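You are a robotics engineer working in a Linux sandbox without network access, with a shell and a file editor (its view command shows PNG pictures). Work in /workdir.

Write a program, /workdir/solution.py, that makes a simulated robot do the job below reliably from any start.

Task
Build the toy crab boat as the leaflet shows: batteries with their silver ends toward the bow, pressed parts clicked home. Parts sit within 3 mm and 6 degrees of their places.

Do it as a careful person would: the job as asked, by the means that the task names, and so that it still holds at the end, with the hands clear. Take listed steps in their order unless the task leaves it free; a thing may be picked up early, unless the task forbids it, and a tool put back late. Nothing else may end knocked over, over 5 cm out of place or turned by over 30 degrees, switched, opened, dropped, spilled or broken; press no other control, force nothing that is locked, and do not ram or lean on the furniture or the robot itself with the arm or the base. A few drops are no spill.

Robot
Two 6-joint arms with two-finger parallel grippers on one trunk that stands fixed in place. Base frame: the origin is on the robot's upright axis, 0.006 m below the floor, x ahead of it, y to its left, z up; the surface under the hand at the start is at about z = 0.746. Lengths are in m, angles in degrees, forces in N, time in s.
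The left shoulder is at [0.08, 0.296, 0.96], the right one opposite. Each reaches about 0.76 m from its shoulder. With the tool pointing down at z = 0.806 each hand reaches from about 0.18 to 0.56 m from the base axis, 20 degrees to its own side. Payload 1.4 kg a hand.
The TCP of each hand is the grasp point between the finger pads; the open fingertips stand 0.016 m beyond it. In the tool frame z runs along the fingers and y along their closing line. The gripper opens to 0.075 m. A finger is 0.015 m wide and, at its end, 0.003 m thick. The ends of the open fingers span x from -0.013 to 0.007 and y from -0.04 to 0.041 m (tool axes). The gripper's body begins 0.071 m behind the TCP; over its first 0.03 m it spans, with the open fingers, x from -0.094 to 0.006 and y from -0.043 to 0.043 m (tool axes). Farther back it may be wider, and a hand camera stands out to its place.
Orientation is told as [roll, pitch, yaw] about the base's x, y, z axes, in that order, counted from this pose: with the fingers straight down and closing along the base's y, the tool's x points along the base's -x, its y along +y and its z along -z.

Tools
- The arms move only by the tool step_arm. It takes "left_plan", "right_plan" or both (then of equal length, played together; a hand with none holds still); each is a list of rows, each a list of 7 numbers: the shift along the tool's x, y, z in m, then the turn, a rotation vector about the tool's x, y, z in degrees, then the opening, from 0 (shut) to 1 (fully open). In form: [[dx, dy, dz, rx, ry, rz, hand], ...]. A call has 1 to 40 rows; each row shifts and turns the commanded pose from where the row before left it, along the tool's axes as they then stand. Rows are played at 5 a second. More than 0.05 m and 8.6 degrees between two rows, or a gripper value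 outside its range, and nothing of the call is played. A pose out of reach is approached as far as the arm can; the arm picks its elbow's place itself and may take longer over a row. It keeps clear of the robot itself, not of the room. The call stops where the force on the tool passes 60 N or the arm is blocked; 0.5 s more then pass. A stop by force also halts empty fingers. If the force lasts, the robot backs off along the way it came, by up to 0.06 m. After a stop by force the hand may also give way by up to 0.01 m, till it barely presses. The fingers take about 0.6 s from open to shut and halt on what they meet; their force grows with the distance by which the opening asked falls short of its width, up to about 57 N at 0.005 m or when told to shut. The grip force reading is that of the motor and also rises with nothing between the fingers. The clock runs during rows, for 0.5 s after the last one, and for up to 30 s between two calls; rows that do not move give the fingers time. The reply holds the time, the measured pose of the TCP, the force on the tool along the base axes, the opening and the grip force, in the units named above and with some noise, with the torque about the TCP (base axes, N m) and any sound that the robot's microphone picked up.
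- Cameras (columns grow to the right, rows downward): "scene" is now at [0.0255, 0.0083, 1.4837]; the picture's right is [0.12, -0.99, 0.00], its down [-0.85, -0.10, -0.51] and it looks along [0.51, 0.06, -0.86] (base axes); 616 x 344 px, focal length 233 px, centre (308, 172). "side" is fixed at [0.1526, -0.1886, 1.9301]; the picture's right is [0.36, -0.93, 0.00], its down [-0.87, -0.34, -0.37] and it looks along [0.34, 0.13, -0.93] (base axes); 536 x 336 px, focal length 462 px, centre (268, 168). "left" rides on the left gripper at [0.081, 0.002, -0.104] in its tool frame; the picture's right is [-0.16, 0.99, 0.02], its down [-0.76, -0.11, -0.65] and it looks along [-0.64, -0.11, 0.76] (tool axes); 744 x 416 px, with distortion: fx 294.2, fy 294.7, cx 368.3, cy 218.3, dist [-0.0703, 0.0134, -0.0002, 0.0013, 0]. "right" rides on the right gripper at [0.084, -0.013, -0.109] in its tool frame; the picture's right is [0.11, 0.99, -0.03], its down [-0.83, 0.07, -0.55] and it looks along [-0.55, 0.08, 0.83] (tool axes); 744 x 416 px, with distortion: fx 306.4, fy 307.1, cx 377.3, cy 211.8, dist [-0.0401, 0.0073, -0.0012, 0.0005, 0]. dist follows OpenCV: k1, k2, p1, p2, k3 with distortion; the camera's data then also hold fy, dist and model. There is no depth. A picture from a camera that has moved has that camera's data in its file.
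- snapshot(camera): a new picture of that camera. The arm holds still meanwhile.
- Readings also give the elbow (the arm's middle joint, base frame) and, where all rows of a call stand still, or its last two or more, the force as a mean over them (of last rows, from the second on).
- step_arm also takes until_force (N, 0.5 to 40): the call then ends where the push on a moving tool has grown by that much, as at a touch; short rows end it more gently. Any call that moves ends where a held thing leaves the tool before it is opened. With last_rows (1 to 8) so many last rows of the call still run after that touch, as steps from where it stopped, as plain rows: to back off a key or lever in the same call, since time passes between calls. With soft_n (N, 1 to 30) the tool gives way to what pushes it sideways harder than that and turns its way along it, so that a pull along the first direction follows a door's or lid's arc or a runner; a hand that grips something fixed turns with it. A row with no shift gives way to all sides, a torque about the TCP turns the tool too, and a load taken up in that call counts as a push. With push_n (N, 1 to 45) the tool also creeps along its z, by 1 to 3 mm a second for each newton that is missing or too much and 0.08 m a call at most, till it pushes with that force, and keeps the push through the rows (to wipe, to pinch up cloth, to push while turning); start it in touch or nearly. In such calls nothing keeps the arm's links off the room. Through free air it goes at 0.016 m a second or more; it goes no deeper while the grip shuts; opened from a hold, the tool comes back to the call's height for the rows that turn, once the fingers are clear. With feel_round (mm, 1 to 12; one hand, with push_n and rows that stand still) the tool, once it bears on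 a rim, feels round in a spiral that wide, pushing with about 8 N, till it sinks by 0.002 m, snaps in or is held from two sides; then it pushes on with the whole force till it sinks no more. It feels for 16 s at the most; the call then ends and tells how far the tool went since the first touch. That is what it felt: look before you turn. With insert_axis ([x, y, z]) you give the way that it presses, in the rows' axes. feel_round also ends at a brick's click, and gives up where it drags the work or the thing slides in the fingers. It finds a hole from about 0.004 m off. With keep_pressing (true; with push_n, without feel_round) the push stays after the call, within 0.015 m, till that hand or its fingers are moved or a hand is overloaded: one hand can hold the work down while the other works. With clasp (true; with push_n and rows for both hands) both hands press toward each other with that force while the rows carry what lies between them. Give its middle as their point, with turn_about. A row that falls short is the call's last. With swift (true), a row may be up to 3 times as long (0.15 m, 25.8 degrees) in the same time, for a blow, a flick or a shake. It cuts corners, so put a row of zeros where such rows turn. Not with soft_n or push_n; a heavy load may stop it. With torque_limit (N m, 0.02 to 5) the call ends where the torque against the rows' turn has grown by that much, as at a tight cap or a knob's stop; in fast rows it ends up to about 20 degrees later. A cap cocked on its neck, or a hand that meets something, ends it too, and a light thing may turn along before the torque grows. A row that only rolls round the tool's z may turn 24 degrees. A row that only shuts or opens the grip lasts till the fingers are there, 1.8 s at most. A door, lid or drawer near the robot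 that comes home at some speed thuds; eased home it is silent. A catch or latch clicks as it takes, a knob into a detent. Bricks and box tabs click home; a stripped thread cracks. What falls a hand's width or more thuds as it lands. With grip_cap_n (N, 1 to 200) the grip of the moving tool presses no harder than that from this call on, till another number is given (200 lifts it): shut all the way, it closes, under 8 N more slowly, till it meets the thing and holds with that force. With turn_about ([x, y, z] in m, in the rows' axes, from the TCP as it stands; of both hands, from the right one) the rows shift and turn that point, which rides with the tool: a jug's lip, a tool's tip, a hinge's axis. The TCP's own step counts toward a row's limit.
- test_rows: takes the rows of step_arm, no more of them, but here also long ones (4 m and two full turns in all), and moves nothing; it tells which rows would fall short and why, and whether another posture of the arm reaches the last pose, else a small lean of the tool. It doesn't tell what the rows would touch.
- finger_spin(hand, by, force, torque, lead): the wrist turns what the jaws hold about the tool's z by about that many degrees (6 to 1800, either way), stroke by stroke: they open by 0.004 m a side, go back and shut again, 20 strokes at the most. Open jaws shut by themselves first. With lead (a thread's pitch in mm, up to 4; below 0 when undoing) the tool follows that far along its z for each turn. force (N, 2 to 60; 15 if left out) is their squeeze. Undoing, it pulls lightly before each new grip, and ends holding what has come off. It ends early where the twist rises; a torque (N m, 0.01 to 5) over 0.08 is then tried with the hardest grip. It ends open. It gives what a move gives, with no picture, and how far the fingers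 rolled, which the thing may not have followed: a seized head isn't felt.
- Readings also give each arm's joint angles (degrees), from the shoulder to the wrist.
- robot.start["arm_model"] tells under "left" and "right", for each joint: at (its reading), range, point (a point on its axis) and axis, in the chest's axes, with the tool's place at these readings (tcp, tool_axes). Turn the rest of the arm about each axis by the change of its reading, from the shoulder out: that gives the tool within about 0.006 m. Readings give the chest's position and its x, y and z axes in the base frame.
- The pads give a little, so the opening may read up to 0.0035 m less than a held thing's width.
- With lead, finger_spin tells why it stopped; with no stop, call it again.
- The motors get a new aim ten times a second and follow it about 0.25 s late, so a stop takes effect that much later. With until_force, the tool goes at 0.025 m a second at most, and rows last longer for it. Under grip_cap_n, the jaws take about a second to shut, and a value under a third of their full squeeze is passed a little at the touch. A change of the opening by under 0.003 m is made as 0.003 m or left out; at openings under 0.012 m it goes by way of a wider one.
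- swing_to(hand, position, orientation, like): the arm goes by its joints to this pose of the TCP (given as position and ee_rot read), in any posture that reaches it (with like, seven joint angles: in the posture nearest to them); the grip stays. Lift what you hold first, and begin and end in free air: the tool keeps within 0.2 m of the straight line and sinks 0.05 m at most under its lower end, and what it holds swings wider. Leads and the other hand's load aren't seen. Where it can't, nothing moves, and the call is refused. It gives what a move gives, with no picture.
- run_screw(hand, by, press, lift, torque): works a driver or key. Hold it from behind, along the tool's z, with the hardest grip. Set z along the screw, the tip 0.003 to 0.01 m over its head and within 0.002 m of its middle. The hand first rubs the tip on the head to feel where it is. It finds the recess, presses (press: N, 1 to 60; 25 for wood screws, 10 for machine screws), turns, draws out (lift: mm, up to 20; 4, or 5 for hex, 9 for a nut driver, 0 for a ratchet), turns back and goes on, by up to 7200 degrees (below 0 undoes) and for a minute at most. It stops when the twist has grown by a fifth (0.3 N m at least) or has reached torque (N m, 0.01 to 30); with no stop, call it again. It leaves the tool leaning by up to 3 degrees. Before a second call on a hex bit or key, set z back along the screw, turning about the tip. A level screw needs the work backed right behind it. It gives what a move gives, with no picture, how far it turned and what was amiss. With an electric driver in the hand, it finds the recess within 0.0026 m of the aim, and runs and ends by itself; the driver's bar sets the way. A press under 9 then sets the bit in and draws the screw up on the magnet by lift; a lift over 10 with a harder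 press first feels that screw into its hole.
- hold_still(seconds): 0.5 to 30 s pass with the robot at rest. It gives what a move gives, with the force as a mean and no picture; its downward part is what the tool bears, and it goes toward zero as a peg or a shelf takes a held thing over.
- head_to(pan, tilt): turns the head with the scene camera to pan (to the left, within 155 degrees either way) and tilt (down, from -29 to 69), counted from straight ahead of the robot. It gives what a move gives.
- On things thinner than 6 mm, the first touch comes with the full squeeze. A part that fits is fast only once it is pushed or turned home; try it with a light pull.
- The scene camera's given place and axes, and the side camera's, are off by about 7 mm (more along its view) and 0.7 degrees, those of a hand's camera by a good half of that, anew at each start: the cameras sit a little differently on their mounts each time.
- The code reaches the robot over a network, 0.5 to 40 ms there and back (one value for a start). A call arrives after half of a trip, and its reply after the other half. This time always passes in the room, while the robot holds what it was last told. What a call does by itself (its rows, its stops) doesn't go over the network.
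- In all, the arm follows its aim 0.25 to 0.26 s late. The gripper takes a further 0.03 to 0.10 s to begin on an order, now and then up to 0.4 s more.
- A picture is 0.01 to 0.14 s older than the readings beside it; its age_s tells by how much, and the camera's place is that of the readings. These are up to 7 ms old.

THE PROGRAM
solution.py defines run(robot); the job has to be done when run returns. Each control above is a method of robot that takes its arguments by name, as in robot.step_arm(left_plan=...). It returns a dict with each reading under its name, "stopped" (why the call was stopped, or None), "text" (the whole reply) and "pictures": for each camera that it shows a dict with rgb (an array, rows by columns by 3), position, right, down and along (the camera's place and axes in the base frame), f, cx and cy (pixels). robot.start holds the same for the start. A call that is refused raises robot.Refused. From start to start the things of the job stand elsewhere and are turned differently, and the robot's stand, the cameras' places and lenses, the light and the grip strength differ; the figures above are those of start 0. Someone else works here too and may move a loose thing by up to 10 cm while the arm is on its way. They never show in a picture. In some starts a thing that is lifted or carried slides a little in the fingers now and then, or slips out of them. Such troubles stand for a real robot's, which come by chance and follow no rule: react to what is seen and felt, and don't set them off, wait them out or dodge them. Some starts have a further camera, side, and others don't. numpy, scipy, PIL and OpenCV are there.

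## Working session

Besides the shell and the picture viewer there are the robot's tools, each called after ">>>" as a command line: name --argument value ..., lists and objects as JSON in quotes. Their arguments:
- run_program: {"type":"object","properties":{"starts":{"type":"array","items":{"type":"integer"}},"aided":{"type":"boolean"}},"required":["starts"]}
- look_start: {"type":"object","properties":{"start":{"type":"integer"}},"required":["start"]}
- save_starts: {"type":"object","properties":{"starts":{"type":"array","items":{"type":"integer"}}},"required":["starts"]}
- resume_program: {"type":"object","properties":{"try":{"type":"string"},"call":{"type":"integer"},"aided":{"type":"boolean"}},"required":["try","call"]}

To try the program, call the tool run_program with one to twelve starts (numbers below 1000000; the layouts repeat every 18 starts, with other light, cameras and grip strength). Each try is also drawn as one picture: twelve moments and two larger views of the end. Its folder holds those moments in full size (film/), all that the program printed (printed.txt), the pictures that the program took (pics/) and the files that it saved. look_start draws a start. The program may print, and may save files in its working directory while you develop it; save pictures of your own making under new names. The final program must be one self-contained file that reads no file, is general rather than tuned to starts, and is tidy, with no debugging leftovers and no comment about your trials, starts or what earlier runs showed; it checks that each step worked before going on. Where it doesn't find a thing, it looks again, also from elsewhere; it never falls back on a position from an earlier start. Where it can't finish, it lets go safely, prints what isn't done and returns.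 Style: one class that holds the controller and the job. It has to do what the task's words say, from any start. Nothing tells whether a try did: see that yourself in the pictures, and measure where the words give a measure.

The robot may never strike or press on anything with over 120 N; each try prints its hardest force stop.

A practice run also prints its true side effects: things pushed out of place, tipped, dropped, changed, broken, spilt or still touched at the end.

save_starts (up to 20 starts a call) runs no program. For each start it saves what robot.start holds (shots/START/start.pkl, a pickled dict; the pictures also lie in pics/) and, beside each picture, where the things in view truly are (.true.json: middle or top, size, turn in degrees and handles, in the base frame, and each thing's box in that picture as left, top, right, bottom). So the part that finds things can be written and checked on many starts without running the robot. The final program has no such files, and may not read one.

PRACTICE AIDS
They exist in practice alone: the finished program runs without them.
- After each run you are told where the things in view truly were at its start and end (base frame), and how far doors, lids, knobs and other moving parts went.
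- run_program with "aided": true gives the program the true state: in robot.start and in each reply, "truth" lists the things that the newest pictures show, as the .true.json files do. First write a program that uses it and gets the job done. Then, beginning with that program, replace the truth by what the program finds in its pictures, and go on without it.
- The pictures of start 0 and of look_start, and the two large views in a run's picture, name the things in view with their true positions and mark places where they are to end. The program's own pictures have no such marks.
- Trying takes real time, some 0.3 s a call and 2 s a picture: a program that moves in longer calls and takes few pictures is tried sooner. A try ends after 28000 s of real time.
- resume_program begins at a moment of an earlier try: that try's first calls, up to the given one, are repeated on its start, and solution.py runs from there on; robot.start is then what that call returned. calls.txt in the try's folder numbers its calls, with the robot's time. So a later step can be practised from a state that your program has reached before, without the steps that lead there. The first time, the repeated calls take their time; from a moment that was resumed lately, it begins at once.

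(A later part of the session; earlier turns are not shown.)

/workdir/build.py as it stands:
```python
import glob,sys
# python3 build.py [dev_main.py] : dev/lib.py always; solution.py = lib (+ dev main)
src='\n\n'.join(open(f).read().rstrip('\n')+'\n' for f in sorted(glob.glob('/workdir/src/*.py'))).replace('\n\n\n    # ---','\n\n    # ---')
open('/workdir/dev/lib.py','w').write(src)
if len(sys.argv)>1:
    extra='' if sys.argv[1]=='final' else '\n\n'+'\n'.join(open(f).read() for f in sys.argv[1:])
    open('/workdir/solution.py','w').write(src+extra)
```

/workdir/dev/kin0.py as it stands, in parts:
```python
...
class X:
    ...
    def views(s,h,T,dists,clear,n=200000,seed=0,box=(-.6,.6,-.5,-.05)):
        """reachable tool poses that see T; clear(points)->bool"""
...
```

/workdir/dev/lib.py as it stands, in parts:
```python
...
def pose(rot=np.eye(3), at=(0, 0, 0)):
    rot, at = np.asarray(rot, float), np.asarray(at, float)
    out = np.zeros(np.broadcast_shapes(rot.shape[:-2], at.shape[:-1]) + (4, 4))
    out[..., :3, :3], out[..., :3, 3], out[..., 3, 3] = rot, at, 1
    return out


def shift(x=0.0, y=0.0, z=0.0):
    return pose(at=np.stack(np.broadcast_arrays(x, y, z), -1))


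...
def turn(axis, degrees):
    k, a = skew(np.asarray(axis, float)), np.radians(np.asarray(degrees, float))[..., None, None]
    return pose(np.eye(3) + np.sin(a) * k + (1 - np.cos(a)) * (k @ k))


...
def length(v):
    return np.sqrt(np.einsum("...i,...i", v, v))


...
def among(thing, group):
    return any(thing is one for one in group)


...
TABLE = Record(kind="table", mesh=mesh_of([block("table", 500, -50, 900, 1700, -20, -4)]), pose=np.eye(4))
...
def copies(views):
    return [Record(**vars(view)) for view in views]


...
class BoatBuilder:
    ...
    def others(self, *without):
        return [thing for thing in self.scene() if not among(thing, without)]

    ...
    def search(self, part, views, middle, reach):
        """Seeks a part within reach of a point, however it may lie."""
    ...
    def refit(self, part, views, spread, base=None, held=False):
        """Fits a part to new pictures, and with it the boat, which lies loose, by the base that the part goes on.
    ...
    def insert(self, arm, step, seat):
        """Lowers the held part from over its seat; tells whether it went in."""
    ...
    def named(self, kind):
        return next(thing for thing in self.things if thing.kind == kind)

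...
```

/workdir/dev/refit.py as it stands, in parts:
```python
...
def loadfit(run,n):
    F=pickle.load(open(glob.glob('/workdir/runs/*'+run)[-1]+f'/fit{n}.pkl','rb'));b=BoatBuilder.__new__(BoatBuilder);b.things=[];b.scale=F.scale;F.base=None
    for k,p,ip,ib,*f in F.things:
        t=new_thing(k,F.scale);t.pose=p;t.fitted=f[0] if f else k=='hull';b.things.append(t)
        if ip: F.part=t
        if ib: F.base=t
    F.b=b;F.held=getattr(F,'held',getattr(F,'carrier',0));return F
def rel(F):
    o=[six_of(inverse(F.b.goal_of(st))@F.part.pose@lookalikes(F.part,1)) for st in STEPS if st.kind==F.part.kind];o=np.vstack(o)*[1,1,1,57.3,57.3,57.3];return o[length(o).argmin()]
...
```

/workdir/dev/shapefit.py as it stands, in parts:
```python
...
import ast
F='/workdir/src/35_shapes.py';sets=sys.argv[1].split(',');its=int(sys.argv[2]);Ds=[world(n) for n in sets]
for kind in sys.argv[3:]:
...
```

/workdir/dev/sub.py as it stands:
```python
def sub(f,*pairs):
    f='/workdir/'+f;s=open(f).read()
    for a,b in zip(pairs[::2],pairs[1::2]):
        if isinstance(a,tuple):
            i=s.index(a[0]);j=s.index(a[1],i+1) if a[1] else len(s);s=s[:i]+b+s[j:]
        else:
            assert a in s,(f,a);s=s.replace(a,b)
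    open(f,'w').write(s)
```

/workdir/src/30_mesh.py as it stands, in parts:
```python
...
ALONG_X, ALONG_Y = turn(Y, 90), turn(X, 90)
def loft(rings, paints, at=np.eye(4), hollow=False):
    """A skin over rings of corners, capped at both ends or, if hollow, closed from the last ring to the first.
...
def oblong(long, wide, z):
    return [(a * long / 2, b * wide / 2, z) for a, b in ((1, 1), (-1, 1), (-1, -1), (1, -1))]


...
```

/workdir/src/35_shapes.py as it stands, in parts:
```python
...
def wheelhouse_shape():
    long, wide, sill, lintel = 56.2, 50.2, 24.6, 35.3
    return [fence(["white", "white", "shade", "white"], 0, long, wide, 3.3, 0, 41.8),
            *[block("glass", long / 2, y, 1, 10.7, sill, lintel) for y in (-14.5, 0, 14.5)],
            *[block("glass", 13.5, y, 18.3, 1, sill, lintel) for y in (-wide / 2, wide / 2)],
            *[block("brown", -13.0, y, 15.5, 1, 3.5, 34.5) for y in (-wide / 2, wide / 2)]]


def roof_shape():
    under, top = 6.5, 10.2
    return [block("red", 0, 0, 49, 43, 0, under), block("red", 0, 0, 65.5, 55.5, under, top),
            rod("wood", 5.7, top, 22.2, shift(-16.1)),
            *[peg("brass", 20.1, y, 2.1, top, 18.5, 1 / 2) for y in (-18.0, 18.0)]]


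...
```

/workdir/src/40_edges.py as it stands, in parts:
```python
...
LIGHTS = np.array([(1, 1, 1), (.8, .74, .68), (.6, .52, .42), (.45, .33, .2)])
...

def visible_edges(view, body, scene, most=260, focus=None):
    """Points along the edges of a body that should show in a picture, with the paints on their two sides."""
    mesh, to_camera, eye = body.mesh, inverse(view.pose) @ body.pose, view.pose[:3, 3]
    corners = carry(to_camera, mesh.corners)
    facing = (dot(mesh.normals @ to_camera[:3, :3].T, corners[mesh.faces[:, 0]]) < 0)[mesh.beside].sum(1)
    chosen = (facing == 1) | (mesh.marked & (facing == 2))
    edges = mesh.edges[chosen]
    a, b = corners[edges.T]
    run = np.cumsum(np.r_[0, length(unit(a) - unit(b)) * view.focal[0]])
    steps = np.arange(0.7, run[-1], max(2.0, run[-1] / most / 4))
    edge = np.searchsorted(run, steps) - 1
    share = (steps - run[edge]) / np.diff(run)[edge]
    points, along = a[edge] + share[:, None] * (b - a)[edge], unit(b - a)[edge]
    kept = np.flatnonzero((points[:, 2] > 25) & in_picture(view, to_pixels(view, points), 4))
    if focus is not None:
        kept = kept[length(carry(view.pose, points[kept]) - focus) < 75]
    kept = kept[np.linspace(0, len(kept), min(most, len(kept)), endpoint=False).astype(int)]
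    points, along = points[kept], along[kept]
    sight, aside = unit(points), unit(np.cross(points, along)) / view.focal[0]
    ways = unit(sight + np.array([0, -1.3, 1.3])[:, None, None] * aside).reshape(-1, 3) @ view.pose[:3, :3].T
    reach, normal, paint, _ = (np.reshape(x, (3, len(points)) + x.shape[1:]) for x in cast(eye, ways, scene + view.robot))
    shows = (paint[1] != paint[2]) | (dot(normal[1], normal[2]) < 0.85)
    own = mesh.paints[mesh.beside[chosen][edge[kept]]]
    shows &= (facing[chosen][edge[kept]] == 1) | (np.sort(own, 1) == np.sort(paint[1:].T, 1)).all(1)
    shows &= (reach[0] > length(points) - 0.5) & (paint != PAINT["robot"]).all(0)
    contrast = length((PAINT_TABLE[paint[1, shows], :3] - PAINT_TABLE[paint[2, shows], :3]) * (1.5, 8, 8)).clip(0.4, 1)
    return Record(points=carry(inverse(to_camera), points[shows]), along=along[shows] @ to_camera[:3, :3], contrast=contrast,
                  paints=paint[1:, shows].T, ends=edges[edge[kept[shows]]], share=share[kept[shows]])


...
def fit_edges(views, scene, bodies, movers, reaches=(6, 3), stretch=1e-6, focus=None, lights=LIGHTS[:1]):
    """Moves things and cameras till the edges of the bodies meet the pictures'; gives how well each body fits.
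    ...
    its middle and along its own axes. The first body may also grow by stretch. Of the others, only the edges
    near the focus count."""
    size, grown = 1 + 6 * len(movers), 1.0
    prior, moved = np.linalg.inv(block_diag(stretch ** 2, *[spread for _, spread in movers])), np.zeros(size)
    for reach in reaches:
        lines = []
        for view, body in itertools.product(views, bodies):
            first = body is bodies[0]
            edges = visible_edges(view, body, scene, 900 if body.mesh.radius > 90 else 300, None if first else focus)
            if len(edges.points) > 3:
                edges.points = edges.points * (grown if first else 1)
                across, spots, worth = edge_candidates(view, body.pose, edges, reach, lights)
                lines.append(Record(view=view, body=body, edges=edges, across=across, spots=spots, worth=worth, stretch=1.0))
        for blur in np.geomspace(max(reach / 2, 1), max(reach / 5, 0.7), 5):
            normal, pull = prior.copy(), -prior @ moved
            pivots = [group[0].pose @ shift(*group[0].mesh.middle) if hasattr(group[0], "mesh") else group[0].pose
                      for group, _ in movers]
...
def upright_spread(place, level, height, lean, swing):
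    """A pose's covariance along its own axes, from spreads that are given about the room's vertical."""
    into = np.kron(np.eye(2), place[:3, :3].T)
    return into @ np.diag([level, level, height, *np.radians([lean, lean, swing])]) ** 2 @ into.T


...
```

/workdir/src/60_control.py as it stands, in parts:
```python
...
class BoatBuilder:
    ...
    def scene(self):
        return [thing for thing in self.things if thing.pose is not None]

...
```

View /workdir/dev/v.png

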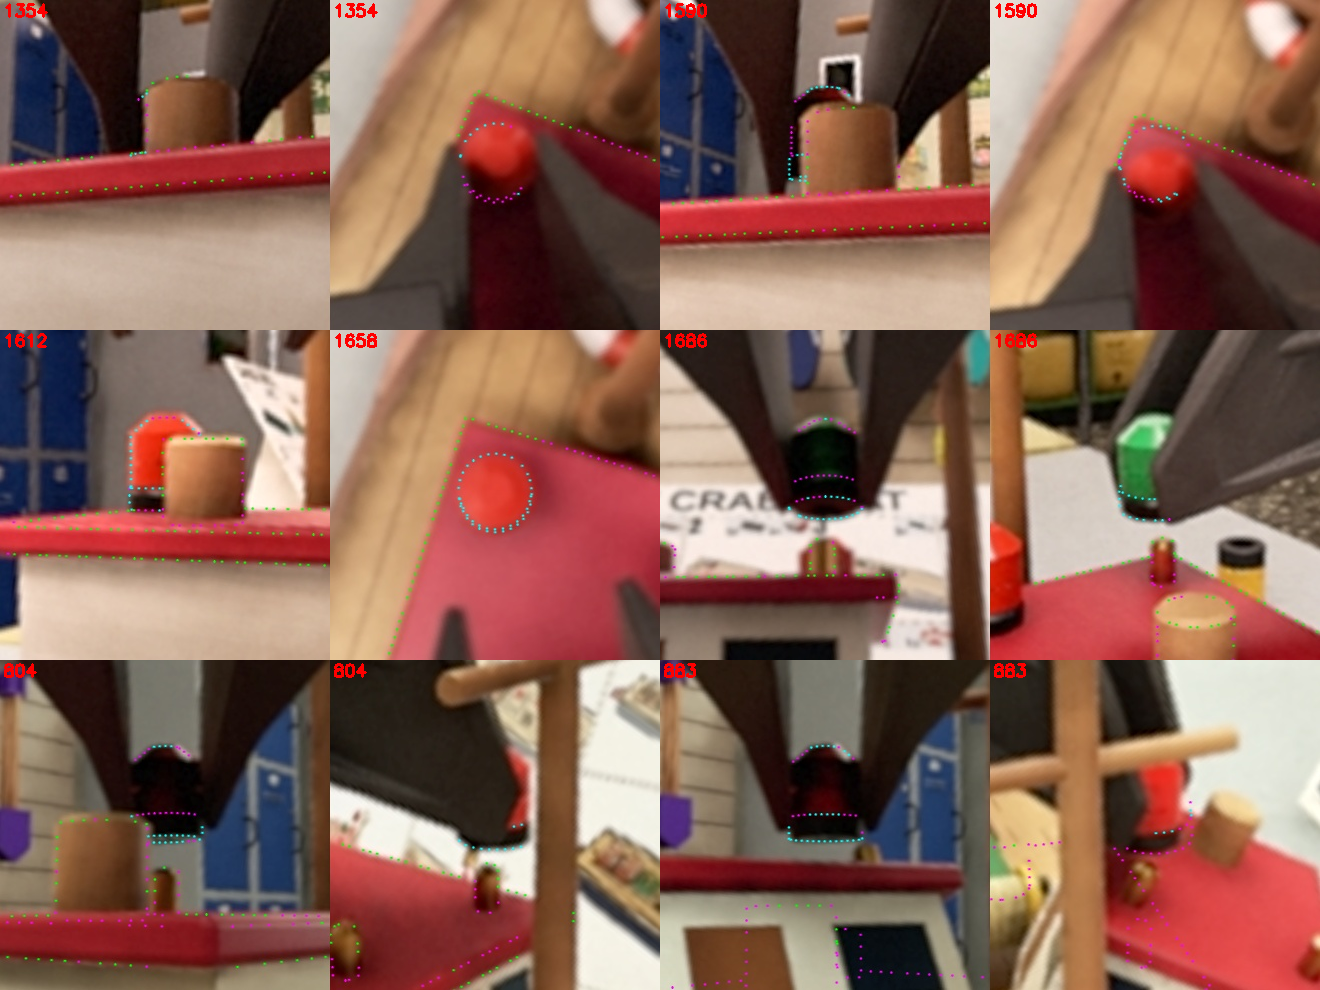

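```bash
cd /workdir; cat > dev/ins <<'EOF'
#!/usr/bin/env python3
import sys,re,glob,collections
D=collections.defaultdict(list)
for run in sys.argv[1:]:
  for d in sorted(glob.glob('/workdir/runs/'+run+'_*')):
    x=0
    for l in open(d+'/log.txt'):
        m=re.search(r'===== (\w+)',l)
        if m: k=m[1];x=0
        m=re.search(r'inserted (\w+) \[(.*)\]',l)
        if m and m[1]=='True': D[k].append('x'*x+' '.join(m[2].split()[:3]));x=0
        elif m: x+=1
for k,v in D.items(): print(k,' | '.join(v))
EOF
chmod +x dev/ins; dev/ins 033; ls runs/033_start14/pics | grep -c png; grep -n "refit" runs/033_start14/log.txt | wc -l; awk '$1>=892 && $1<=972 {print $1,$2,$3,$4}' runs/033_start14/log.txt | tr '\n' ';'
```

```text
ballast 0.1 1.3 0.7 | 0.6 -2. 0.2 | x-0.6 -0.2 2.3
motor xx-0.3 -1.1 3.4 | xx-1.8 -1.5 0.6 | 0.3 -0.2 1.9
battery -0.4 0.3 5.9 | -0. 0.5 4.3 | -0.3 -0.6 4.5 | -0.3 -0.6 1.8 | x-0.1 0. 4. | -1.1 1.6 6.1
rudder xxxxxx-1.6 -1.3 1.3 | x0.3 -2.1 0.9 | 0.3 -0.5 1.4 | -0.7 -0.4 -0.5
deck 0.4 1.1 2. | xx-0.8 0.4 4. | xxxxx0.1 -0.7 2. | 0.4 -0.3 1.9
creel xxxxxx-0. -0.4 3. | xx0.4 0. 2.2 | xx-0.7 -0.7 -1. | x-0.8 0.3 2.7 | -0.2 0.5 -0.2 | 0.5 1.1 -0.3
drum 0.3 -1.2 0.4 | -0.7 1. -0.3 | 1. 0.6 0.4
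hatch 0.6 0.4 0.4 | 0.7 -0.2 0.6 | 0.2 -0.2 0.7
ring -0.2 -1.3 3.3 | 2.1 1. 1.8 | 0.3 -1. 5.9
mast -0. 0.8 0.2 | 0.5 -0.4 0.3 | 0.1 0.4 0.8 | -0.3 -0.8 2.5 | xxxxxxxxxxx0. 1.1 2. | x-0.4 1.1 1.4 | -0.4 0.8 0.9 | -0.1 0.1 0.
wheelhouse x-0.2 -0.7 0.5 | xxxxxxxxxxxxxxx1.7 0.7 2.8 | -0.2 -0.4 -0.2
roof 0.4 1. 2.4 | 0.3 -0.5 1.9 | -0.6 0.7 2.3
red xxxxxx0.6 -0.8 5.2 | 0.3 1.5 5.6 | -2.6 -1.6 6.
green 0.9 -2.9 6.4 | -0.8 -4. 5.
stack -1.1 -0.2 2.
285
365
892 1213 1280 refit;892 1213 1280 refit;892 1213 1280 misfit;892 1213 1280 =====;892 1213 1280 =====;892 1213 1282 pick;894 1220 1286 refit;906 1234 1299 settle;908 1238 1302 picked;913 1253 1317 refit;913 1253 1318 refit;913 1253 1318 slid;919 1260 1325 settle;921 1260 1326 refit;921 1260 1326 refit;921 1260 1326 slid;931 1272 1338 settle;933 1272 1339 refit;933 1272 1340 refit;933 1272 1340 slid;943 1284 1351 settle;945 1287 1356 inserted;951 1301 1381 pressed;955 1306 1387 refit;955 1306 1387 refit;955 1306 1387 misfit;955 1306 1387 tamp;957 1313 1394 refit;968 1332 1422 pressed;970 1334 1425 refit;970 1334 1426 refit;970 1334 1426 misfit;970 1334 1426 =====;970 1334 1426 =====;970 1334 1428 pick;972 1343 1434 refit;
```

```bash
cd /workdir; sed -n 1,126p src/30_mesh.py | cut -c1-170; cat src/37_robot.py | tail -12; grep -n "^def \|^BIG\|^TABLE" src/45_find.py src/20_camera.py
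```

```text
# ---------------------------------------------------------------- meshes

PAINTS = {
    "any": (0, 0, 0, 9, 9, 9),
    "robot": (0, 0, 0, 9, 9, 9),
    "table": (-0.18, 0.004, 0.007, 0.21, 0.02, 0.015),
    "wood": (-0.32, 0.078, 0.13, 0.36, 0.063, 0.015),
    "brown": (-0.89, 0.1, 0.109, 0.53, 0.081, 0.015),
    "slipway": (-0.98, 0.087, 0.129, 0.51, 0.04, 0.023),
    "spar": (-0.67, 0.125, 0.16, 0.34, 0.063, 0.015),
    "blue": (-1.04, 0.045, 0.017, 0.36, 0.044, 0.044),
    "oxide": (-0.88, 0.257, 0.151, 0.42, 0.097, 0.017),
    "black": (-1.22, 0.092, 0.115, 0.52, 0.12, 0.032),
    "white": (-0.0, 0.018, 0.019, 0.3, 0.038, 0.015),
    "shade": (-0.57, 0.02, 0.039, 0.35, 0.02, 0.015),
    "steel": (-0.32, 0.006, 0.004, 0.38, 0.02, 0.015),
    "lead": (-0.68, 0.007, 0.002, 0.43, 0.02, 0.015),
    "brass": (-0.53, 0.065, 0.183, 0.46, 0.083, 0.041),
    "red": (-0.65, 0.322, 0.169, 0.28, 0.089, 0.022),
    "cell": (-1.05, -0.136, 0.042, 0.42, 0.05, 0.016),
    "green": (-0.7, -0.116, 0.042, 0.27, 0.043, 0.015),
    "net": (-0.85, 0.218, 0.205, 0.38, 0.068, 0.021),
    "orange": (-0.34, 0.186, 0.144, 0.38, 0.19, 0.015),
    "yellow": (-0.59, 0.108, 0.216, 0.25, 0.05, 0.018),
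    "rope": (-0.13, 0.033, 0.087, 0.22, 0.033, 0.015),
    "glass": (-1.17, -0.007, -0.004, 0.52, 0.031, 0.016),
    "red lamp": (-0.66, 0.403, 0.204, 0.23, 0.098, 0.029),
    "green lamp": (-0.65, -0.26, 0.077, 0.29, 0.064, 0.02),
}
PAINT = {name: number for number, name in enumerate(PAINTS)}
PAINT_TABLE = np.array(list(PAINTS.values()), np.float32)
ALONG_X, ALONG_Y = turn(Y, 90), turn(X, 90)


def loft(rings, paints, at=np.eye(4), hollow=False):
    """A skin over rings of corners, capped at both ends or, if hollow, closed from the last ring to the first.

    There is one paint for all, one for each band, or one for each facet."""
    rings = np.array(rings, float)
    count, size = rings.shape[:2]
    here = np.arange(count * size).reshape(count, size)
    ahead, bands = np.roll(here, -1, 1), count if hollow else count - 1
    a, b, c, d = here[:bands], ahead[:bands], np.roll(ahead, -1, 0)[:bands], np.roll(here, -1, 0)[:bands]
    paints = np.vectorize(PAINT.get)(paints)
    paints = np.broadcast_to(paints[:, None] if paints.ndim == 1 else paints, a.shape)
    faces, colours = [np.stack([a, b, c], -1), np.stack([a, c, d], -1)], [paints, paints]
    if not hollow:
        hub = np.full(size, count * size)
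        faces += [np.stack([hub, ahead[0], here[0]], -1)[None], np.stack([hub + 1, here[-1], ahead[-1]], -1)[None]]
        colours += [paints[:1], paints[-1:]]
    corners = np.vstack([*rings, rings[0].mean(0), rings[-1].mean(0)])
    return carry(at, corners), np.vstack(faces).reshape(-1, 3), np.vstack(colours).ravel()


def oblong(long, wide, z):
    return [(a * long / 2, b * wide / 2, z) for a, b in ((1, 1), (-1, 1), (-1, -1), (1, -1))]


def block(paint, x, y, long, wide, low, high):
    return loft([oblong(long, wide, low), oblong(long, wide, high)], paint, shift(x, y))


def cushion(paint, x, long, wide, high, radius):
    """A block with rounded edges."""
    a = np.radians([b + c for b in (0, 90, 180, 270) for c in (0, 45, 90)])
    rings = [np.repeat(oblong(long - 2 * radius, wide - 2 * radius, z), 3, 0) + out * radius * np.c_[np.cos(a), np.sin(a), 0 * a]
             for out, z in ((0.05, 0), (0.7, 0.3 * radius), (1, radius), (1, high - radius), (0.7, high - 0.3 * radius), (0.05, high))]
    return loft(rings, paint, shift(x))


def fence(paint, x, long, wide, wall, low, high):
    inner = long - 2 * wall, wide - 2 * wall
    return loft([oblong(long, wide, low), oblong(long, wide, high), oblong(*inner, high), oblong(*inner, low)],
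                paint, shift(x), hollow=True)


def lathe(paints, profile, at=np.eye(4), hollow=False, facets=24):
    a = np.arange(facets) * 2 * np.pi / facets
    circle = np.c_[np.cos(a), np.sin(a), 0 * a] / np.sinc(1 / facets)
    return loft([radius * circle + z * Z for radius, z in profile], paints, at, hollow)


def rod(paint, radius, low, high, at=np.eye(4)):
    return lathe(paint, [(radius, low), (radius, high)], at, facets=24 if radius > 5 else 12)


def peg(paint, x, y, radius, low, high, chamfer):
    return lathe(paint, [(radius, low), (radius, high - chamfer), (radius - chamfer, high)], shift(x, y), facets=16)


def slab(paint, outline, low, high, at=np.eye(4), hub=None):
    """A plate; where its outline is notched, hub is a point from which all of the outline is in sight."""
    corners, faces, paints = loft([[(x, y, z) for x, y in outline] for z in (low, high)], paint)
    if hub:
        corners[-2:, :2] = hub
    return carry(at, corners), faces, paints


def mesh_of(solids, scale=1.0):
    """Joins solids, and lists their edges with the faces on either side."""
    first = np.cumsum([0] + [len(solid[0]) for solid in solids])
    corners = scale * np.vstack([solid[0] for solid in solids])
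    faces = np.vstack([solid[1] + offset for solid, offset in zip(solids, first)])
    paints = np.concatenate([solid[2] for solid in solids])
    a, b, c = corners[faces.T]
    doubled = np.cross(b - a, c - a)
    normals = unit(doubled)
    sides = np.sort(np.stack([faces, np.roll(faces, -1, 1)], -1).reshape(-1, 2), 1)
    order = np.lexsort(sides.T)
    left, right = order[::2] // 3, order[1::2] // 3
    marked = (dot(normals[left], normals[right]) < 0.6) | (paints[left] != paints[right])
    kept = marked | (dot(normals[left], normals[right]) < 0.99999)
    middle = (corners.min(0) + corners.max(0)) / 2
    return Record(corners=corners, faces=faces, paints=paints, normals=normals, areas=length(doubled) / 2,
                  edges=sides[order[::2]][kept], beside=np.c_[left, right][kept], marked=marked[kept],
                  middle=middle, radius=length(corners - middle).max())


def surface_points(mesh, count):
    """Points spread evenly over a mesh, and the faces that they lie on."""
    run = np.cumsum(mesh.areas)
    steps = (np.arange(count) + 0.5) * run[-1] / count
    face = np.searchsorted(run, steps)
    a, b, c = mesh.corners[mesh.faces[face].T]
    out, round_about = np.sqrt((run[face] - steps) / mesh.areas[face])[:, None], np.arange(count)[:, None] * 0.618034 % 1
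    return a + out * (b - a + round_about * (c - b)), face
                     block("robot", 30, 0, 100, 24, -135, -112)])
CAMERA_MESH = mesh_of([block("robot", 0, 0, 44, 44, -34, 4)])
LINK_MESHES = {j: mesh_of([rod("robot", 58, -50, length(np.array(LINKS[j + 1])) + 50,
                               turn(Y, np.degrees(np.arctan2(LINKS[j + 1][0], LINKS[j + 1][2]))))]) for j in (1, 2, 3)}


def arm_bodies(frames, opening, mount, own):
    """What of an arm can hide things from a camera, which may be its own."""
    bodies = [(PALM_MESH, frames[6])] + [(FINGER_MESHES[s], frames[6] @ shift(y=s * opening / 2)) for s in (1, -1)]
    if not own:
        bodies += [(CAMERA_MESH, frames[6] @ mount)] + [(LINK_MESHES[j], frames[j]) for j in LINK_MESHES]
    return [Record(mesh=mesh, pose=place) for mesh, place in bodies]
src/45_find.py:4:TABLE = Record(kind="table", mesh=mesh_of([block("table", 500, -50, 900, 1700, -20, -4)]), pose=np.eye(4))
src/45_find.py:5:BIG = ("hull on slipway", "hull", "slipway", "deck", "rack")
src/45_find.py:9:def grid(low, high, step, z=0.0):
src/45_find.py:14:def plane_pose(points, share):
src/45_find.py:25:def find_leaflet(marks, rng):
src/45_find.py:47:def silhouette(view, bodies):
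src/45_find.py:60:def in_sight(view, points, bodies, border=4):
src/45_find.py:69:def table_white(views):
src/45_find.py:77:def paint_odds(white):
src/45_find.py:89:def index_colours(view, top, scene):
src/45_find.py:109:def pixel_cells(view, local):
src/45_find.py:115:def paint_votes(view, local, paints):
src/45_find.py:119:def edge_votes(view, local, along):
src/45_find.py:126:def bare_share(views, points, bodies, darkest):
src/45_find.py:138:def find_table_top(views):
src/45_find.py:148:def inside(corners, points):
src/45_find.py:155:def ground_under(points, bodies):
src/45_find.py:167:def view_ranks(views, points, bodies, count):
src/45_find.py:174:def nearest_views(views, point, bodies, count):
src/45_find.py:178:def rough_score(views, chosen, mesh, poses, count):
src/45_find.py:201:def painted_spots(views, chosen, mesh, spots, most):
src/45_find.py:212:def likely_poses(views, thing, spots, bodies, rests, rng, count, lean):
src/45_find.py:247:def copies(views):
src/45_find.py:251:def levelled(thing, place):
src/45_find.py:260:def fitted(views, thing, place, scene, lean=0, stretch=1e-6):
src/45_find.py:273:def find_thing(views, thing, spots, scene, rests, rng, count=8, lean=0, stretch=1e-6):
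src/45_find.py:290:def open_spots(views, top, scene, low, high, step):
src/20_camera.py:3:def camera_pose(picture):
src/20_camera.py:8:def new_view(picture):
src/20_camera.py:16:def to_pixels(view, local):
src/20_camera.py:28:def to_rays(view, pixels):
src/20_camera.py:36:def in_picture(view, pixels, border=2):
src/20_camera.py:41:def sample(image, pixels):
src/20_camera.py:61:def lean_of(joints, aim):
src/20_camera.py:66:def true_joints(joints, lean, faults):
src/20_camera.py:72:def finger_mask(views):
src/20_camera.py:78:def find_marks(view, mask):
src/20_camera.py:87:def match_marks(one, two, turned):
src/20_camera.py:109:def track_marks(views, marks):
src/20_camera.py:123:def triangulate(cameras, track, rays):
src/20_camera.py:135:def bundle_adjust(sightings, predict):
```

```bash
cd /workdir; python3 - <<'EOF'
import sys;sys.path.insert(0,'/workdir/dev')
from sub import sub
sub('src/30_mesh.py','def fence(','''def pane(paint, middle, wide, low, high, wall):
    """A patch on a wall that stands in the plane x = 0 of a pose and faces along x."""
    rings = [oblong(high - low - 8, wide - 8, -0.2), oblong(high - low, wide, 0.3)]
    return loft(rings, paint, wall @ shift(0, middle, (low + high) / 2) @ ALONG_X)


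def fence(''')
sub('src/35_shapes.py',('    long, wide, sill, lintel','def roof_shape'),'''    long, wide, sill, lintel = 56.2, 50.2, 24.6, 35.3
    walls = {side: turn(Z, 90 * side) @ shift(wide / 2) for side in (1, -1)}
    return [fence(["white", "white", "shade", "white"], 0, long, wide, 3.3, 0, 41.8),
            *[pane("glass", y, 10.7, sill, lintel, shift(long / 2)) for y in (-14.5, 0, 14.5)],
            *[pane("glass", -13.5 * side, 18.3, sill, lintel, wall) for side, wall in walls.items()],
            *[pane("brown", 13.0 * side, 15.5, 3.5, 34.5, wall) for side, wall in walls.items()]]


''')
sub('src/40_edges.py','900 if body.mesh.radius > 90 else 300','900 if body.mesh.radius > 40 else 300','def visible_edges(view, body, scene, most=260, focus=None):','def visible_edges(view, body, scene, most, focus):')
EOF
grep -n "visible_edges" src/*.py | cut -c1-100; python3 build.py; cat > dev/bench.py <<'EOF'
from refit import *
import copy
def cases(runs):
    out=[]
    for run in runs:
        last=None;x=0
        for l in open(f'/workdir/runs/{run}/log.txt'):
            w=l.split()
            if len(w)<4: continue
            if w[3]=='=====': k=w[4]
            if w[3]=='refit': last=w[0]
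            if w[3]=='pick': x=0
            if w[3]=='inserted':
                x+=1
                if w[4]=='True' or x==3: out.append((run,last,k,w[4][0]))
    return out
def V0(F): return F.b.refit(F.part,F.views,F.spread,F.base,True)
def coarse(F,shifts,reaches=(20,12,6),k=1):
    b=F.b;boat=[t for t in b.others(F.part) if t.fitted];mv=F.views+boat+[F.part];p0=[t.pose for t in mv];res=[]
    for s in shifts:
        for t,p in zip(mv,p0): t.pose=pose(at=s*boat[0].pose[:3,0]*among(t,boat))@p
        m=[([v],v.slack*k) for v in F.views];m[0][0].append(F.part)
        r=fit_edges(F.views,b.scene()+[TABLE],boat,m+[(boat,upright_spread(boat[0].pose,4,.3,.3,1))],reaches,lights=LIGHTS)
        res.append((r.scores@r.counts,[t.pose for t in mv]))
    for t,p in zip(mv,max(res,key=lambda x:x[0])[1]): t.pose=p
def V1(F): coarse(F,[0]);return V0(F)
def V2(F): coarse(F,[0],k=4);return V0(F)
if __name__=='__main__':
    C=cases(sys.argv[2:]);fn=globals()[sys.argv[1]];S=[];t0=time.time()
    for run,n,k,ok in C:
        F=loadfit(run,n);mv=F.views+F.b.things;p0=[t.pose for t in mv];rng=np.random.default_rng(1);o=[];sc=[]
        for s in (0,-5,5):
            for t,p in zip(mv,p0): t.pose=p
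            h=F.b.named('hull').pose;d=h[:3,:3]@(np.array([s,rng.normal()*s/5,0]))
            for t in F.b.things:
                if t.fitted and t is not F.part: t.pose=pose(at=d)@t.pose
            F.views[1].pose=pose(at=rng.normal(size=3)*s/4)@F.views[1].pose
            r=fn(F);o.append(rel(F)[:3]);sc.append(r.scores)
        o=np.array(o);S.append(length(o[1:,:2]-o[0,:2]));print(run[9:],n,k,ok,o[0].round(1),S[-1].round(1),(100*np.array(sc)[:,1]).astype(int),flush=True)
    S=np.array(S);print('bad',(S>.6).mean(),(S>1.5).mean(),np.median(S),time.time()-t0)
EOF
cd dev; (python3 bench.py V0 033_start14 033_start16 033_start2 > /tmp/b0.txt 2>&1 &) ; timeout 570 python3 bench.py V1 033_start14 033_start16 033_start2 > /tmp/b1.txt 2>&1; paste <(sed -E 's/ +/ /g' /tmp/b0.txt) <(sed -E 's/ +/ /g' /tmp/b1.txt | cut -d' ' -f5-) | sed 's/\[ /[/g'; tail -1 /tmp/b1.txt
```

```text
src/40_edges.py:51:def visible_edges(view, body, scene, most, focus):
src/40_edges.py:124:            edges = visible_edges(view, body, scene, 900 if body.mesh.radius > 4
14 19 ballast T [0.1 0.7 6.9] [3.2 3.2] [47 42 39]	[0.1 0.5 6.9] [0. 0.] [49 47 49]
14 65 motor T [1.6 1.5 9.7] [5.3 3.8] [46 35 32]	[1.6 1.4 9.7] [0.1 0. ] [46 46 46]
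14 123 battery T [-0. 0.6 14.6] [0. 2.9] [63 63 49]	[0. 0.6 14.6] [0. 0.] [63 62 64]
14 160 battery T [-0.2 1.3 15.2] [5.3 3.6] [61 47 50]	[-0.3 1.3 15.2] [0. 0.1] [62 62 61]
14 214 rudder F [1.4 1.8 22.8] [0.1 0.1] [36 36 36]	[1.5 1.7 22.7] [0.1 0. ] [36 36 36]
14 258 rudder T [0.7 -0.3 22. ] [0.2 0.1] [38 38 38]	[0.9 -0.3 21.9] [0.1 0.1] [37 37 37]
14 322 rudder T [1.4 1. 23.8] [0.1 0.1] [35 35 36]	[1.4 0.9 23.8] [0. 0.] [36 36 35]
14 378 deck T [-0.1 3.1 14.4] [2.4 0.1] [40 39 41]	[-0.1 3. 14.6] [0.1 0. ] [42 41 41]
14 462 creel F [-0.7 0.6 7.9] [0.6 4.8] [55 48 50]	[-0.5 0.6 7.9] [0.1 0.1] [55 55 55]
14 613 creel T [0.3 0.3 7.9] [0.5 5.5] [55 48 46]	[0.4 0.3 7.9] [0.2 0.1] [55 56 55]
14 766 creel T [0.8 1.9 8.6] [1.6 2.8] [54 40 38]	[0.8 1.9 8.6] [0. 0.] [54 54 54]
14 847 drum T [0.5 0.3 19.5] [0.2 2.7] [64 58 55]	[0.5 0.3 19.5] [0. 0.1] [64 64 64]
14 933 hatch T [-2.2 3.6 11.6] [0.1 0. ] [64 64 64]	[-2.2 3.6 11.7] [0. 0.] [64 64 64]
14 996 ring T [0.4 0.6 19.3] [0. 0.] [60 59 60]	[0.5 0.5 19.3] [0. 0.] [60 60 60]
14 1052 mast T [-0.3 1.4 16.8] [0.1 0. ] [60 60 59]	[-0.3 1.4 16.7] [0. 0.] [60 60 60]
14 1093 mast T [-1.3 1.2 15. ] [0.1 0.1] [66 66 66]	[-1.3 1. 15. ] [0.1 0.1] [66 66 66]
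14 1127 mast T [-0.6 1.1 17.8] [0.1 0.1] [65 65 65]	[-0.6 1. 17.9] [0. 0.] [65 65 65]
14 1193 wheelhouse T [-0.6 0.2 15.2] [4. 0.1] [60 53 60]	[-0.6 0.2 15.2] [0. 0.] [60 60 61]
14 1288 roof T [-0.7 0.2 10. ] [0.1 0.1] [46 46 46]	[-0.7 0. 10.2] [0. 0.] [46 46 46]
14 1432 red F [-0.5 -0.6 9.4] [4. 0.] [38 37 38]	[-0.3 -1.3 10.3] [0.1 0. ] [39 39 39]
14 1590 red T [2.6 1.8 11.8] [0.3 3.5] [42 44 40]	[-0.8 -0.5 12.4] [0.1 0.1] [35 36 36]
14 1639 red T [-0.8 0. 11.5] [0.1 0.1] [35 34 35]	[-0.9 0.1 12.6] [0.1 0. ] [33 33 33]
14 1686 green T [0.6 1.5 15.1] [0.3 0.2] [55 54 54]	[0.6 1.2 15. ] [0.2 0.2] [54 54 54]
14 1737 stack T [-1. 1.7 17.1] [0. 0.1] [49 49 49]	[-1.1 1.7 16.9] [0. 0.] [49 48 49]
16 45 ballast T [-1. 0.4 6.7] [1.5 2.4] [50 47 45]	[-1. 0.4 6.6] [0. 0.] [51 51 51]
16 116 motor T [1.1 0.2 8.5] [2.4 0.2] [48 38 47]	[1.4 0.2 8.6] [0. 0.] [47 47 47]
16 185 battery T [1.9 1.2 17.6] [0. 0.] [71 71 71]	[1.8 1.2 17.6] [0. 0.1] [70 70 70]
16 268 battery T [-1.3 2.5 16.4] [0.1 0.5] [67 67 64]	[-1.3 2.5 16.4] [0.1 0. ] [67 68 68]
16 309 rudder T [0.8 1.1 23.1] [0.6 3.8] [45 35 28]	[0.8 1.1 23.1] [0. 0.4] [45 45 33]
16 455 deck T [0.2 0.2 12.2] [0.8 0.4] [37 35 37]	[0.1 0.1 12.3] [0.1 0.2] [36 36 37]
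16 659 deck F [-1. 3.8 15.4] [0.2 1.2] [65 65 63]	[-1.1 3.7 15.6] [0.1 1.2] [65 65 62]
16 694 deck T [0.3 -0.6 10.2] [0.1 0.4] [59 61 60]	[0.2 -0.8 10.7] [0.1 0.1] [61 60 61]
16 781 creel T [-2.5 -2.5 10.6] [2.4 1.8] [62 50 55]	[-2.5 -2.5 10.6] [0.1 0. ] [62 62 62]
16 826 creel T [-0.8 1.8 10.5] [0.6 5.6] [60 60 52]	[-0.1 1.9 10.7] [0.1 4.9] [60 61 58]
16 864 drum T [0.7 1.3 17.7] [3.6 0. ] [71 61 71]	[0.7 1.3 17.7] [0. 0.1] [71 71 71]
16 932 hatch T [-1. 0.7 8.6] [3.2 3.6] [60 54 56]	[-1.2 0.7 8.3] [0.1 0. ] [61 60 60]
16 1003 ring T [0.2 2.8 21.9] [2.7 1.9] [48 33 39]	[0.1 2.8 21.9] [0.1 0. ] [48 48 49]
16 1032 mast T [0. -0.4 10.4] [0.7 1.7] [46 47 45]	[0.1 -0.3 10.6] [0. 0.1] [48 48 48]
16 1106 mast F [0.3 3. 21. ] [0.1 0.1] [65 64 65]	[0.3 3. 21. ] [0. 0.] [65 65 65]
16 1385 mast F [0.3 2.7 17.1] [0.1 2.8] [64 63 59]	[0.4 2.7 17.1] [0. 0.] [63 63 63]
16 1397 mast T [0.3 1.7 17. ] [0. 4.7] [64 63 55]	[0.3 1.6 17. ] [0.1 0. ] [63 63 63]
16 1441 mast T [1.5 0.4 15.9] [0.2 5.2] [57 57 51]	[1.5 0.5 15.9] [0.1 0. ] [57 57 58]
16 1479 mast T [-1.1 0.9 15.4] [0. 2.1] [59 58 54]	[-1.1 1. 15.3] [0. 0.] [58 58 58]
16 1565 wheelhouse F [-0.1 -0.3 14.8] [3.3 4.7] [40 50 34]	[3.2 -0.2 14.8] [0. 4.7] [51 51 37]
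16 1798 wheelhouse F [-0.3 2.8 21.9] [6.1 3.8] [51 41 55]	[-1.1 3. 20.7] [5.9 0.1] [49 41 48]
16 1996 wheelhouse T [1.1 -0.3 15.3] [10.3 0.6] [57 40 56]	[1. -0.3 14.9] [2.2 0.5] [56 48 56]
16 2068 roof T [0.9 0.4 8.5] [1.6 3.2] [31 22 21]	[0. -0.4 9.7] [0. 0.] [28 28 28]
16 2178 red T [1.3 0.5 12.6] [6.2 0.2] [52 51 52]	[1.1 -0.2 12.7] [0.3 0.2] [49 47 52]
16 2259 green T [-0.3 -0.2 5.6] [6.4 0. ] [52 23 52]	[-0.1 -0.3 5.5] [0.1 0. ] [50 50 50]
2 35 ballast T [2.6 0.9 7.1] [1.5 0.1] [66 58 65]	[2.5 0.9 6.8] [0.1 0. ] [63 62 63]
2 72 motor T [0.6 1.9 11.4] [4.5 2.3] [60 48 51]	[0.6 1.9 11.4] [0.1 0. ] [59 59 59]
2 128 battery T [-2.1 -1.1 11.5] [2. 1.7] [74 64 66]	[-2.1 -1.1 11.5] [0. 0.1] [74 74 74]
2 189 battery T [2.6 1.2 18.7] [1. 2.8] [69 55 55]	[2.7 1.2 18.6] [0. 0.1] [70 69 70]
2 231 rudder T [0.7 1.8 22.2] [4.2 4.4] [57 26 35]	[0.7 1.8 22.2] [0. 0.2] [56 56 33]
2 284 deck T [1.9 1.2 13.3] [0.5 0.4] [35 36 35]	[2. 1.1 13.4] [0.4 0.1] [36 35 35]
2 324 creel T [1.5 2.3 11. ] [1.9 1.7] [64 53 54]	[1.5 2.3 11. ] [0. 0.] [65 64 65]
2 376 creel T [0.9 1.3 10.2] [2.6 3.1] [63 46 44]	[0.9 1.3 10.4] [0.2 0. ] [63 63 63]
2 411 drum T [-0. 0.5 21.1] [3.5 0.1] [70 62 70]	[0. 0.4 21.2] [0.1 0. ] [70 71 70]
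2 467 hatch T [2.1 0.3 10. ] [0. 5.6] [65 65 52]	[2. 0.2 10. ] [0. 0.] [66 66 66]
2 535 ring T [0.3 0.8 20.6] [0. 0.] [55 55 56]	[0.3 0.7 20.6] [0. 0.] [55 55 55]
2 571 mast T [2.3 -1.2 15.1] [0.2 0.3] [63 63 62]	[2.3 -1.3 15.1] [0. 0.3] [62 62 62]
2 641 wheelhouse T [0.2 0.9 17. ] [0. 0.1] [68 68 68]	[0.2 0.9 17. ] [0. 0.] [68 69 68]
2 735 roof T [0.3 -0.4 6.4] [0. 0.] [55 56 56]	[0.3 -0.4 6.5] [0. 0.] [57 57 57]
2 1366 red F [-4.8 -0.7 69.5] [5.1 9.1] [19 13 4]	[-2.2 -3.4 67.7] [7.2 10.2] [25 14 11]
bad 0.5078125 0.453125 0.621071079802672 41.69217562675476	137.47129702568054
bad 0.0546875 0.046875 0.04197603262078475 137.47129702568054
```

```bash
cd /workdir/dev; python3 - <<'EOF'
from sub import sub
sub('dev/bench.py',"if __name__","def V3(F): coarse(F,[0,-7,7]);return V0(F)\ndef V4(F): coarse(F,[0],(32,20,12,6));return V0(F)\nif __name__",";print(run[9:]",";S[-1].max()>.6 and print(run[9:]","(0,-5,5)","(0,-8,8)","s/5,0","s/8,0","*s/4","*s/6")
EOF
(python3 bench.py V4 033_start14 033_start16 033_start2 > /tmp/b0.txt 2>&1 &) ; timeout 570 python3 bench.py V3 033_start14 033_start16 033_start2 ; cat /tmp/b0.txt
```

```text
2 1366 red F [-2.2 -3.4 67.7] [8.7 0.5] [25 15 26]
bad 0.0078125 0.0078125 0.04414704368902889 314.08417534828186
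14 847 drum T [ 0.4  0.2 19.5] [0.  1.9] [64 64 64]
16 659 deck F [-1.1  3.6 15.7] [0.2 1.4] [65 65 62]
16 826 creel T [-0.1  1.8 10.7] [0.  5.6] [61 61 57]
16 1565 wheelhouse F [ 3.2 -0.2 14.8] [0.  2.5] [52 51 43]
16 1798 wheelhouse F [-1.1  2.9 20.8] [5.6 0. ] [49 41 48]
16 1996 wheelhouse T [ 1.6 -0.2 14.6] [2.6 0.1] [56 46 57]
2 571 mast T [ 2.3 -1.3 15.1] [0.  5.3] [62 62 61]
2 1366 red F [-2.5 -3.5 67.6] [ 9.3 11.6] [24 21 13]
bad 0.0703125 0.0625 0.045970121065915914 171.63891673088074
```

```bash
cd /workdir/dev; cat > t1.py <<'EOF'
from refit import *
def ab(p,T): return pose(at=p)@T@pose(at=-np.array(p))
M={'wheelhouse':[turn(Z,180),turn(Z,90),ab([0,0,20.9],turn(X,180)),ab([0,0,20.9],turn(Y,180))],'motor':[ab([1.1,0,0],turn(Z,180))],'battery':[turn(Z,180)],'roof':[turn(Z,180)],'stack':[ab([0,0,17.5],turn(X,180))],'hatch':[turn(Z,90)]}
import collections;D=collections.defaultdict(list)
for run in ['033_start14','033_start16','033_start2','025_start11','025_start17']:
    L=[l.split() for l in open(f'/workdir/runs/{run}/log.txt')];L=[w for w in L if len(w)>4]
    for a,b in zip(L,L[1:]):
        if a[3]=='pick' and a[4] in M and b[3]=='refit':
            F=loadfit(run,b[0]);p=F.part.pose;sc=[]
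            for m in [np.eye(4)]+M[a[4]]:
                m=pose(m[:3,:3],m[:3,3]*F.scale);F.part.pose=p@m;r=F.b.refit(F.part,copies(F.views),upright_spread(F.part.pose,2,.7,.7,4));sc.append('%d'%(100*r.scores[0]))
            D[a[4]].append((b[0]+':')*(a[4]=='wheelhouse')+'/'.join(sc))
for k,v in D.items(): print(k,*v)
EOF
python3 t1.py
```

```text
motor 47/10 67/14 53/16 49/12 39/12 58/18 45/16 56/13
battery 72/35 52/21 59/26 40/26 13/13 72/35 63/27 37/24 59/29 60/26 41/17 74/37
hatch 43/21 54/28 64/26
wheelhouse 1143:70/29/32/57/40 1164:56/39/33/54/44 1497:62/41/51/53/39 1648:74/73/49/74/72 1674:47/59/23/49/59 583:61/64/35/43/66 604:58/35/31/58/38
roof 50/40 43/35 39/30 62/52 46/35
stack 72/38
```

```bash
cd /workdir; python3 - <<'EOF'
import re,glob,collections
D=collections.defaultdict(list)
for d in sorted(glob.glob('/workdir/runs/0[23][358]_*')):
    for l in open(d+'/log.txt'):
        m=re.search(r'===== (\w+)',l)
        if m: k=m[1]
        m=re.search(r'inserted (\w+) \[(.*)\] entry (.*)',l)
        if m: D[k].append(('%.1f'%(float(m[2].split()[2])-float(m[3])))+'*'*(m[1]=='True'))
for k,v in D.items(): print(k,*v)
EOF
```

```text
ballast -0.7 -0.9 -0.2 0.2 0.6 0.7 0.2 -1.0 0.0 3.0 3.9 3.6 -2.2* 5.1 4.7 5.0 5.0 4.3 4.4 -3.7* 4.6 5.9 4.5 5.8 5.0 5.0 0.0 -0.4 -4.4* -4.4* -4.9* 1.5 -2.9*
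motor -3.3* 1.0 -1.1 1.9 1.3 1.6 -0.3 -0.7 -0.3 1.7 1.7 -1.0 -1.0 -1.2 -5.0* -1.3 -1.3 0.7 0.2 0.1 -3.4* 1.1 0.9 -1.7* -1.4 -1.2 -4.5* -3.3*
battery -5.7* -4.3* -6.4* -6.6* -5.8* -7.4* -7.2* -9.9* -1.5 -7.9* -5.8*
rudder -1.0 -0.8 -17.5* -0.4 -0.3 -1.0 -0.6 -0.3 -0.2 -17.4* 0.1 -17.8* -17.3* -19.5*
deck -5.8* -0.9 -0.8 -3.8* -1.5 0.0 0.1 -0.7 -0.9 -5.8* -6.0*
creel -0.8 -0.2 -0.3 0.8 0.1 1.4 -2.5* 2.5 1.8 -3.3* 0.6 -0.4 -6.5* -1.2 -2.8* -5.8* -5.9*
drum -13.9* -14.6* -14.2*
hatch -5.4* -5.2* -5.2*
ring -12.0* -13.5* -9.7*
mast -12.1* -12.0* -11.5* -9.8* -0.5 -0.6 -0.4 -1.5 -0.4 -0.5 -0.1 -0.4 -0.9 -0.5 0.3 -10.3* -0.1 -10.9* -11.4* -12.5*
wheelhouse 0.6 -12.8* 0.9 0.8 1.2 0.3 0.4 0.1 -0.6 0.8 1.7 -0.1 -0.2 -0.9 -1.3 -1.1 -0.3 -10.5* -13.7*
roof -4.2* -4.7* -4.5*
red -1.3 -0.5 -1.0 -1.2 -0.4 -0.3 -3.3* -2.9* -2.5* -1.5 1.9 65.1 66.2 65.7 65.5 63.0 62.7 60.3
green -2.1* -3.5*
stack -10.3*
```

```bash
cd /workdir; grep -n "self.swing(arm, arm.aim)\|def pane\|def see_boat\|def best_fit" src/*.py; sed -n '/^def silhouette/,/^def table_white/p;/^def copies/,/^def fitted/p' src/45_find.py; cat dev/dry.py
```

```text
src/30_mesh.py:71:def pane(paint, middle, wide, low, high, wall):
src/60_control.py:129:        self.swing(arm, arm.aim)
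def silhouette(view, bodies):
    """The pixels that bodies cover."""
    mask = np.zeros(view.rgb.shape[:2], np.uint8)
    for body in bodies:
        into = inverse(view.pose) @ body.pose
        corners = carry(into, body.mesh.corners)
        faces = body.mesh.faces
        faces = faces[(dot(body.mesh.normals @ into[:3, :3].T, corners[faces[:, 0]]) < 0) & (corners[faces, 2] > 2).all(1)]
        for triangle in np.round(to_pixels(view, corners)).astype(np.int32)[faces]:
            cv2.fillConvexPoly(mask, triangle, 1)
    return cv2.dilate(mask, np.ones((5, 5), np.uint8)) > 0


def in_sight(view, points, bodies, border=4):
    """Which points a picture shows, with none of the bodies and nothing of the robot in front of them."""
    local = carry(inverse(view.pose), points)
    seen = (local[:, 2] > 30) & in_picture(view, to_pixels(view, local), border)
    eye = view.pose[:3, 3]
    seen[seen] = cast(eye, unit(points[seen] - eye), bodies + view.robot)[0] > length(local[seen]) - 1
    return seen


def table_white(views):
def copies(views):
    return [Record(**vars(view)) for view in views]


def levelled(thing, place):
    """The pose nearest to a given one in which a thing lies as it would on a level top."""
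    ups = (thing.rests[:, 2, :3] @ lookalikes(thing, 2)[:, :3, :3]).reshape(-1, 3) @ place[:3, :3].T
    middle = pose(at=carry(place, thing.mesh.middle))
    place = middle @ pose(Rotation.align_vectors([Z], [ups[ups[:, 2].argmax()]])[0].as_matrix()) @ inverse(middle) @ place
    lowest = carry(place, thing.mesh.corners)[:, 2].min()
    return shift(z=-lowest * (lowest < 3)) @ place


def fitted(views, thing, place, scene, lean=0, stretch=1e-6):
# kinematic dry run of the job logic
from ck import *
import lib
B=BoatBuilder;out=[]
B.posture=lambda s,a:np.array(a.joints,float)
def glide(s,a,postures,pace=40,**k):
    a.joints=a.aim=np.array(postures[-1]);a.opening=a.opening if a.held else a.asked;return True
B.glide=glide
def settle(s,a,t,o,*x): a.joints=a.aim=solve_arm(a.root,t@inverse(o));return 0
B.settle=settle;B.push=lambda *a:True;B.bow=lambda *a:None;B.look=lambda s,a:Record(pose=s.tool(a)@a.mount);B.sight=lambda s,a,p:(p.pose,1);B.see_grasp=lambda s,a,*x:s.holding(a)
def fingers(s,a,o,**k): a.asked=o;a.opening=s.w if k else o
B.set_fingers=fingers
def insert(s,a,st,seat): settle(s,a,shift(z=st.drop)@seat,a.grasp);s.clicks+=1;return True
B.insert=insert
def check(s,p,st,v): p.pose=s.seat_of(p,st);p.sure=True
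B.check_seat=check
def locate(s,p):
    v=s.look_at(carry(p.pose,surface_points(p.mesh,24)[0]),p,2,120+p.mesh.radius);len(v)<2 and out.append('V%d'%len(v));p.sure=True;return True
B.locate=locate
def wrap(n,f):
    g=getattr(B,n)
    def h(s,*a,**k): f(s,None,*a);r=g(s,*a,**k);f(s,[r],*a);return r
    setattr(B,n,h)
def pk(s,r,p,m):
    s.w=m.width
    if not r: out.append('%s%s%.0f%s'%('' if p.kind==s.cur else p.kind[:4]+'.',m.arm.hand[0],m.cost,'S'*(m.centre is None)))
wrap('pick',pk);wrap('rake',lambda s,r,p,m:r or out.append('RAKE(%s %s c%.0f t%.0f %s)'%(p.kind[:4],m.arm.hand[0],m.cost,angle((p.pose@m.grip)[:3,2],-Z),m.stroke[:2].round())))
wrap('travel',lambda s,r,a,g:r and not r[0] and (out.append('NOWAY(%s%s)'%(a.hand[0],'h'*bool(a.held))),pickle.dump((s,a,g),open('/tmp/noway%s_%d.pkl'%(n,len(out)),'wb'))))
wrap('fits_in',lambda s,r,*a:r and not r[0] and out.append('NOFIT'))
wrap('watch',lambda s,r,a,*x:r and abs(s.other(a).joints-mirrored(s.other(a).hand,PARKED)).max()<1 and out.append('NOWATCH'))
for n in sys.argv[1:]:
    b=fake(n);out.clear();t0=time.time()
    for st in STEPS:
        b.cur=st.kind
        if st.kind=='deck': out.append('|G:');b.gather()
        p=next(t for t in b.things if t.kind==st.kind and not t.fitted);k=len(out);out.append('|'+st.kind[:4]+':');t=time.time()
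        if not b.fit_part(p,st):
            out.append('FAILED');p.pose=b.goal_of(st);p.fitted=True
            for a in b.arms.values(): a.held=None
        if len(out)==k+2 and int(out[-1][1:])<20: del out[k:]
    print(n,' '.join(out).replace(': ',':'),'t%.0f'%(time.time()-t0),flush=True)
```

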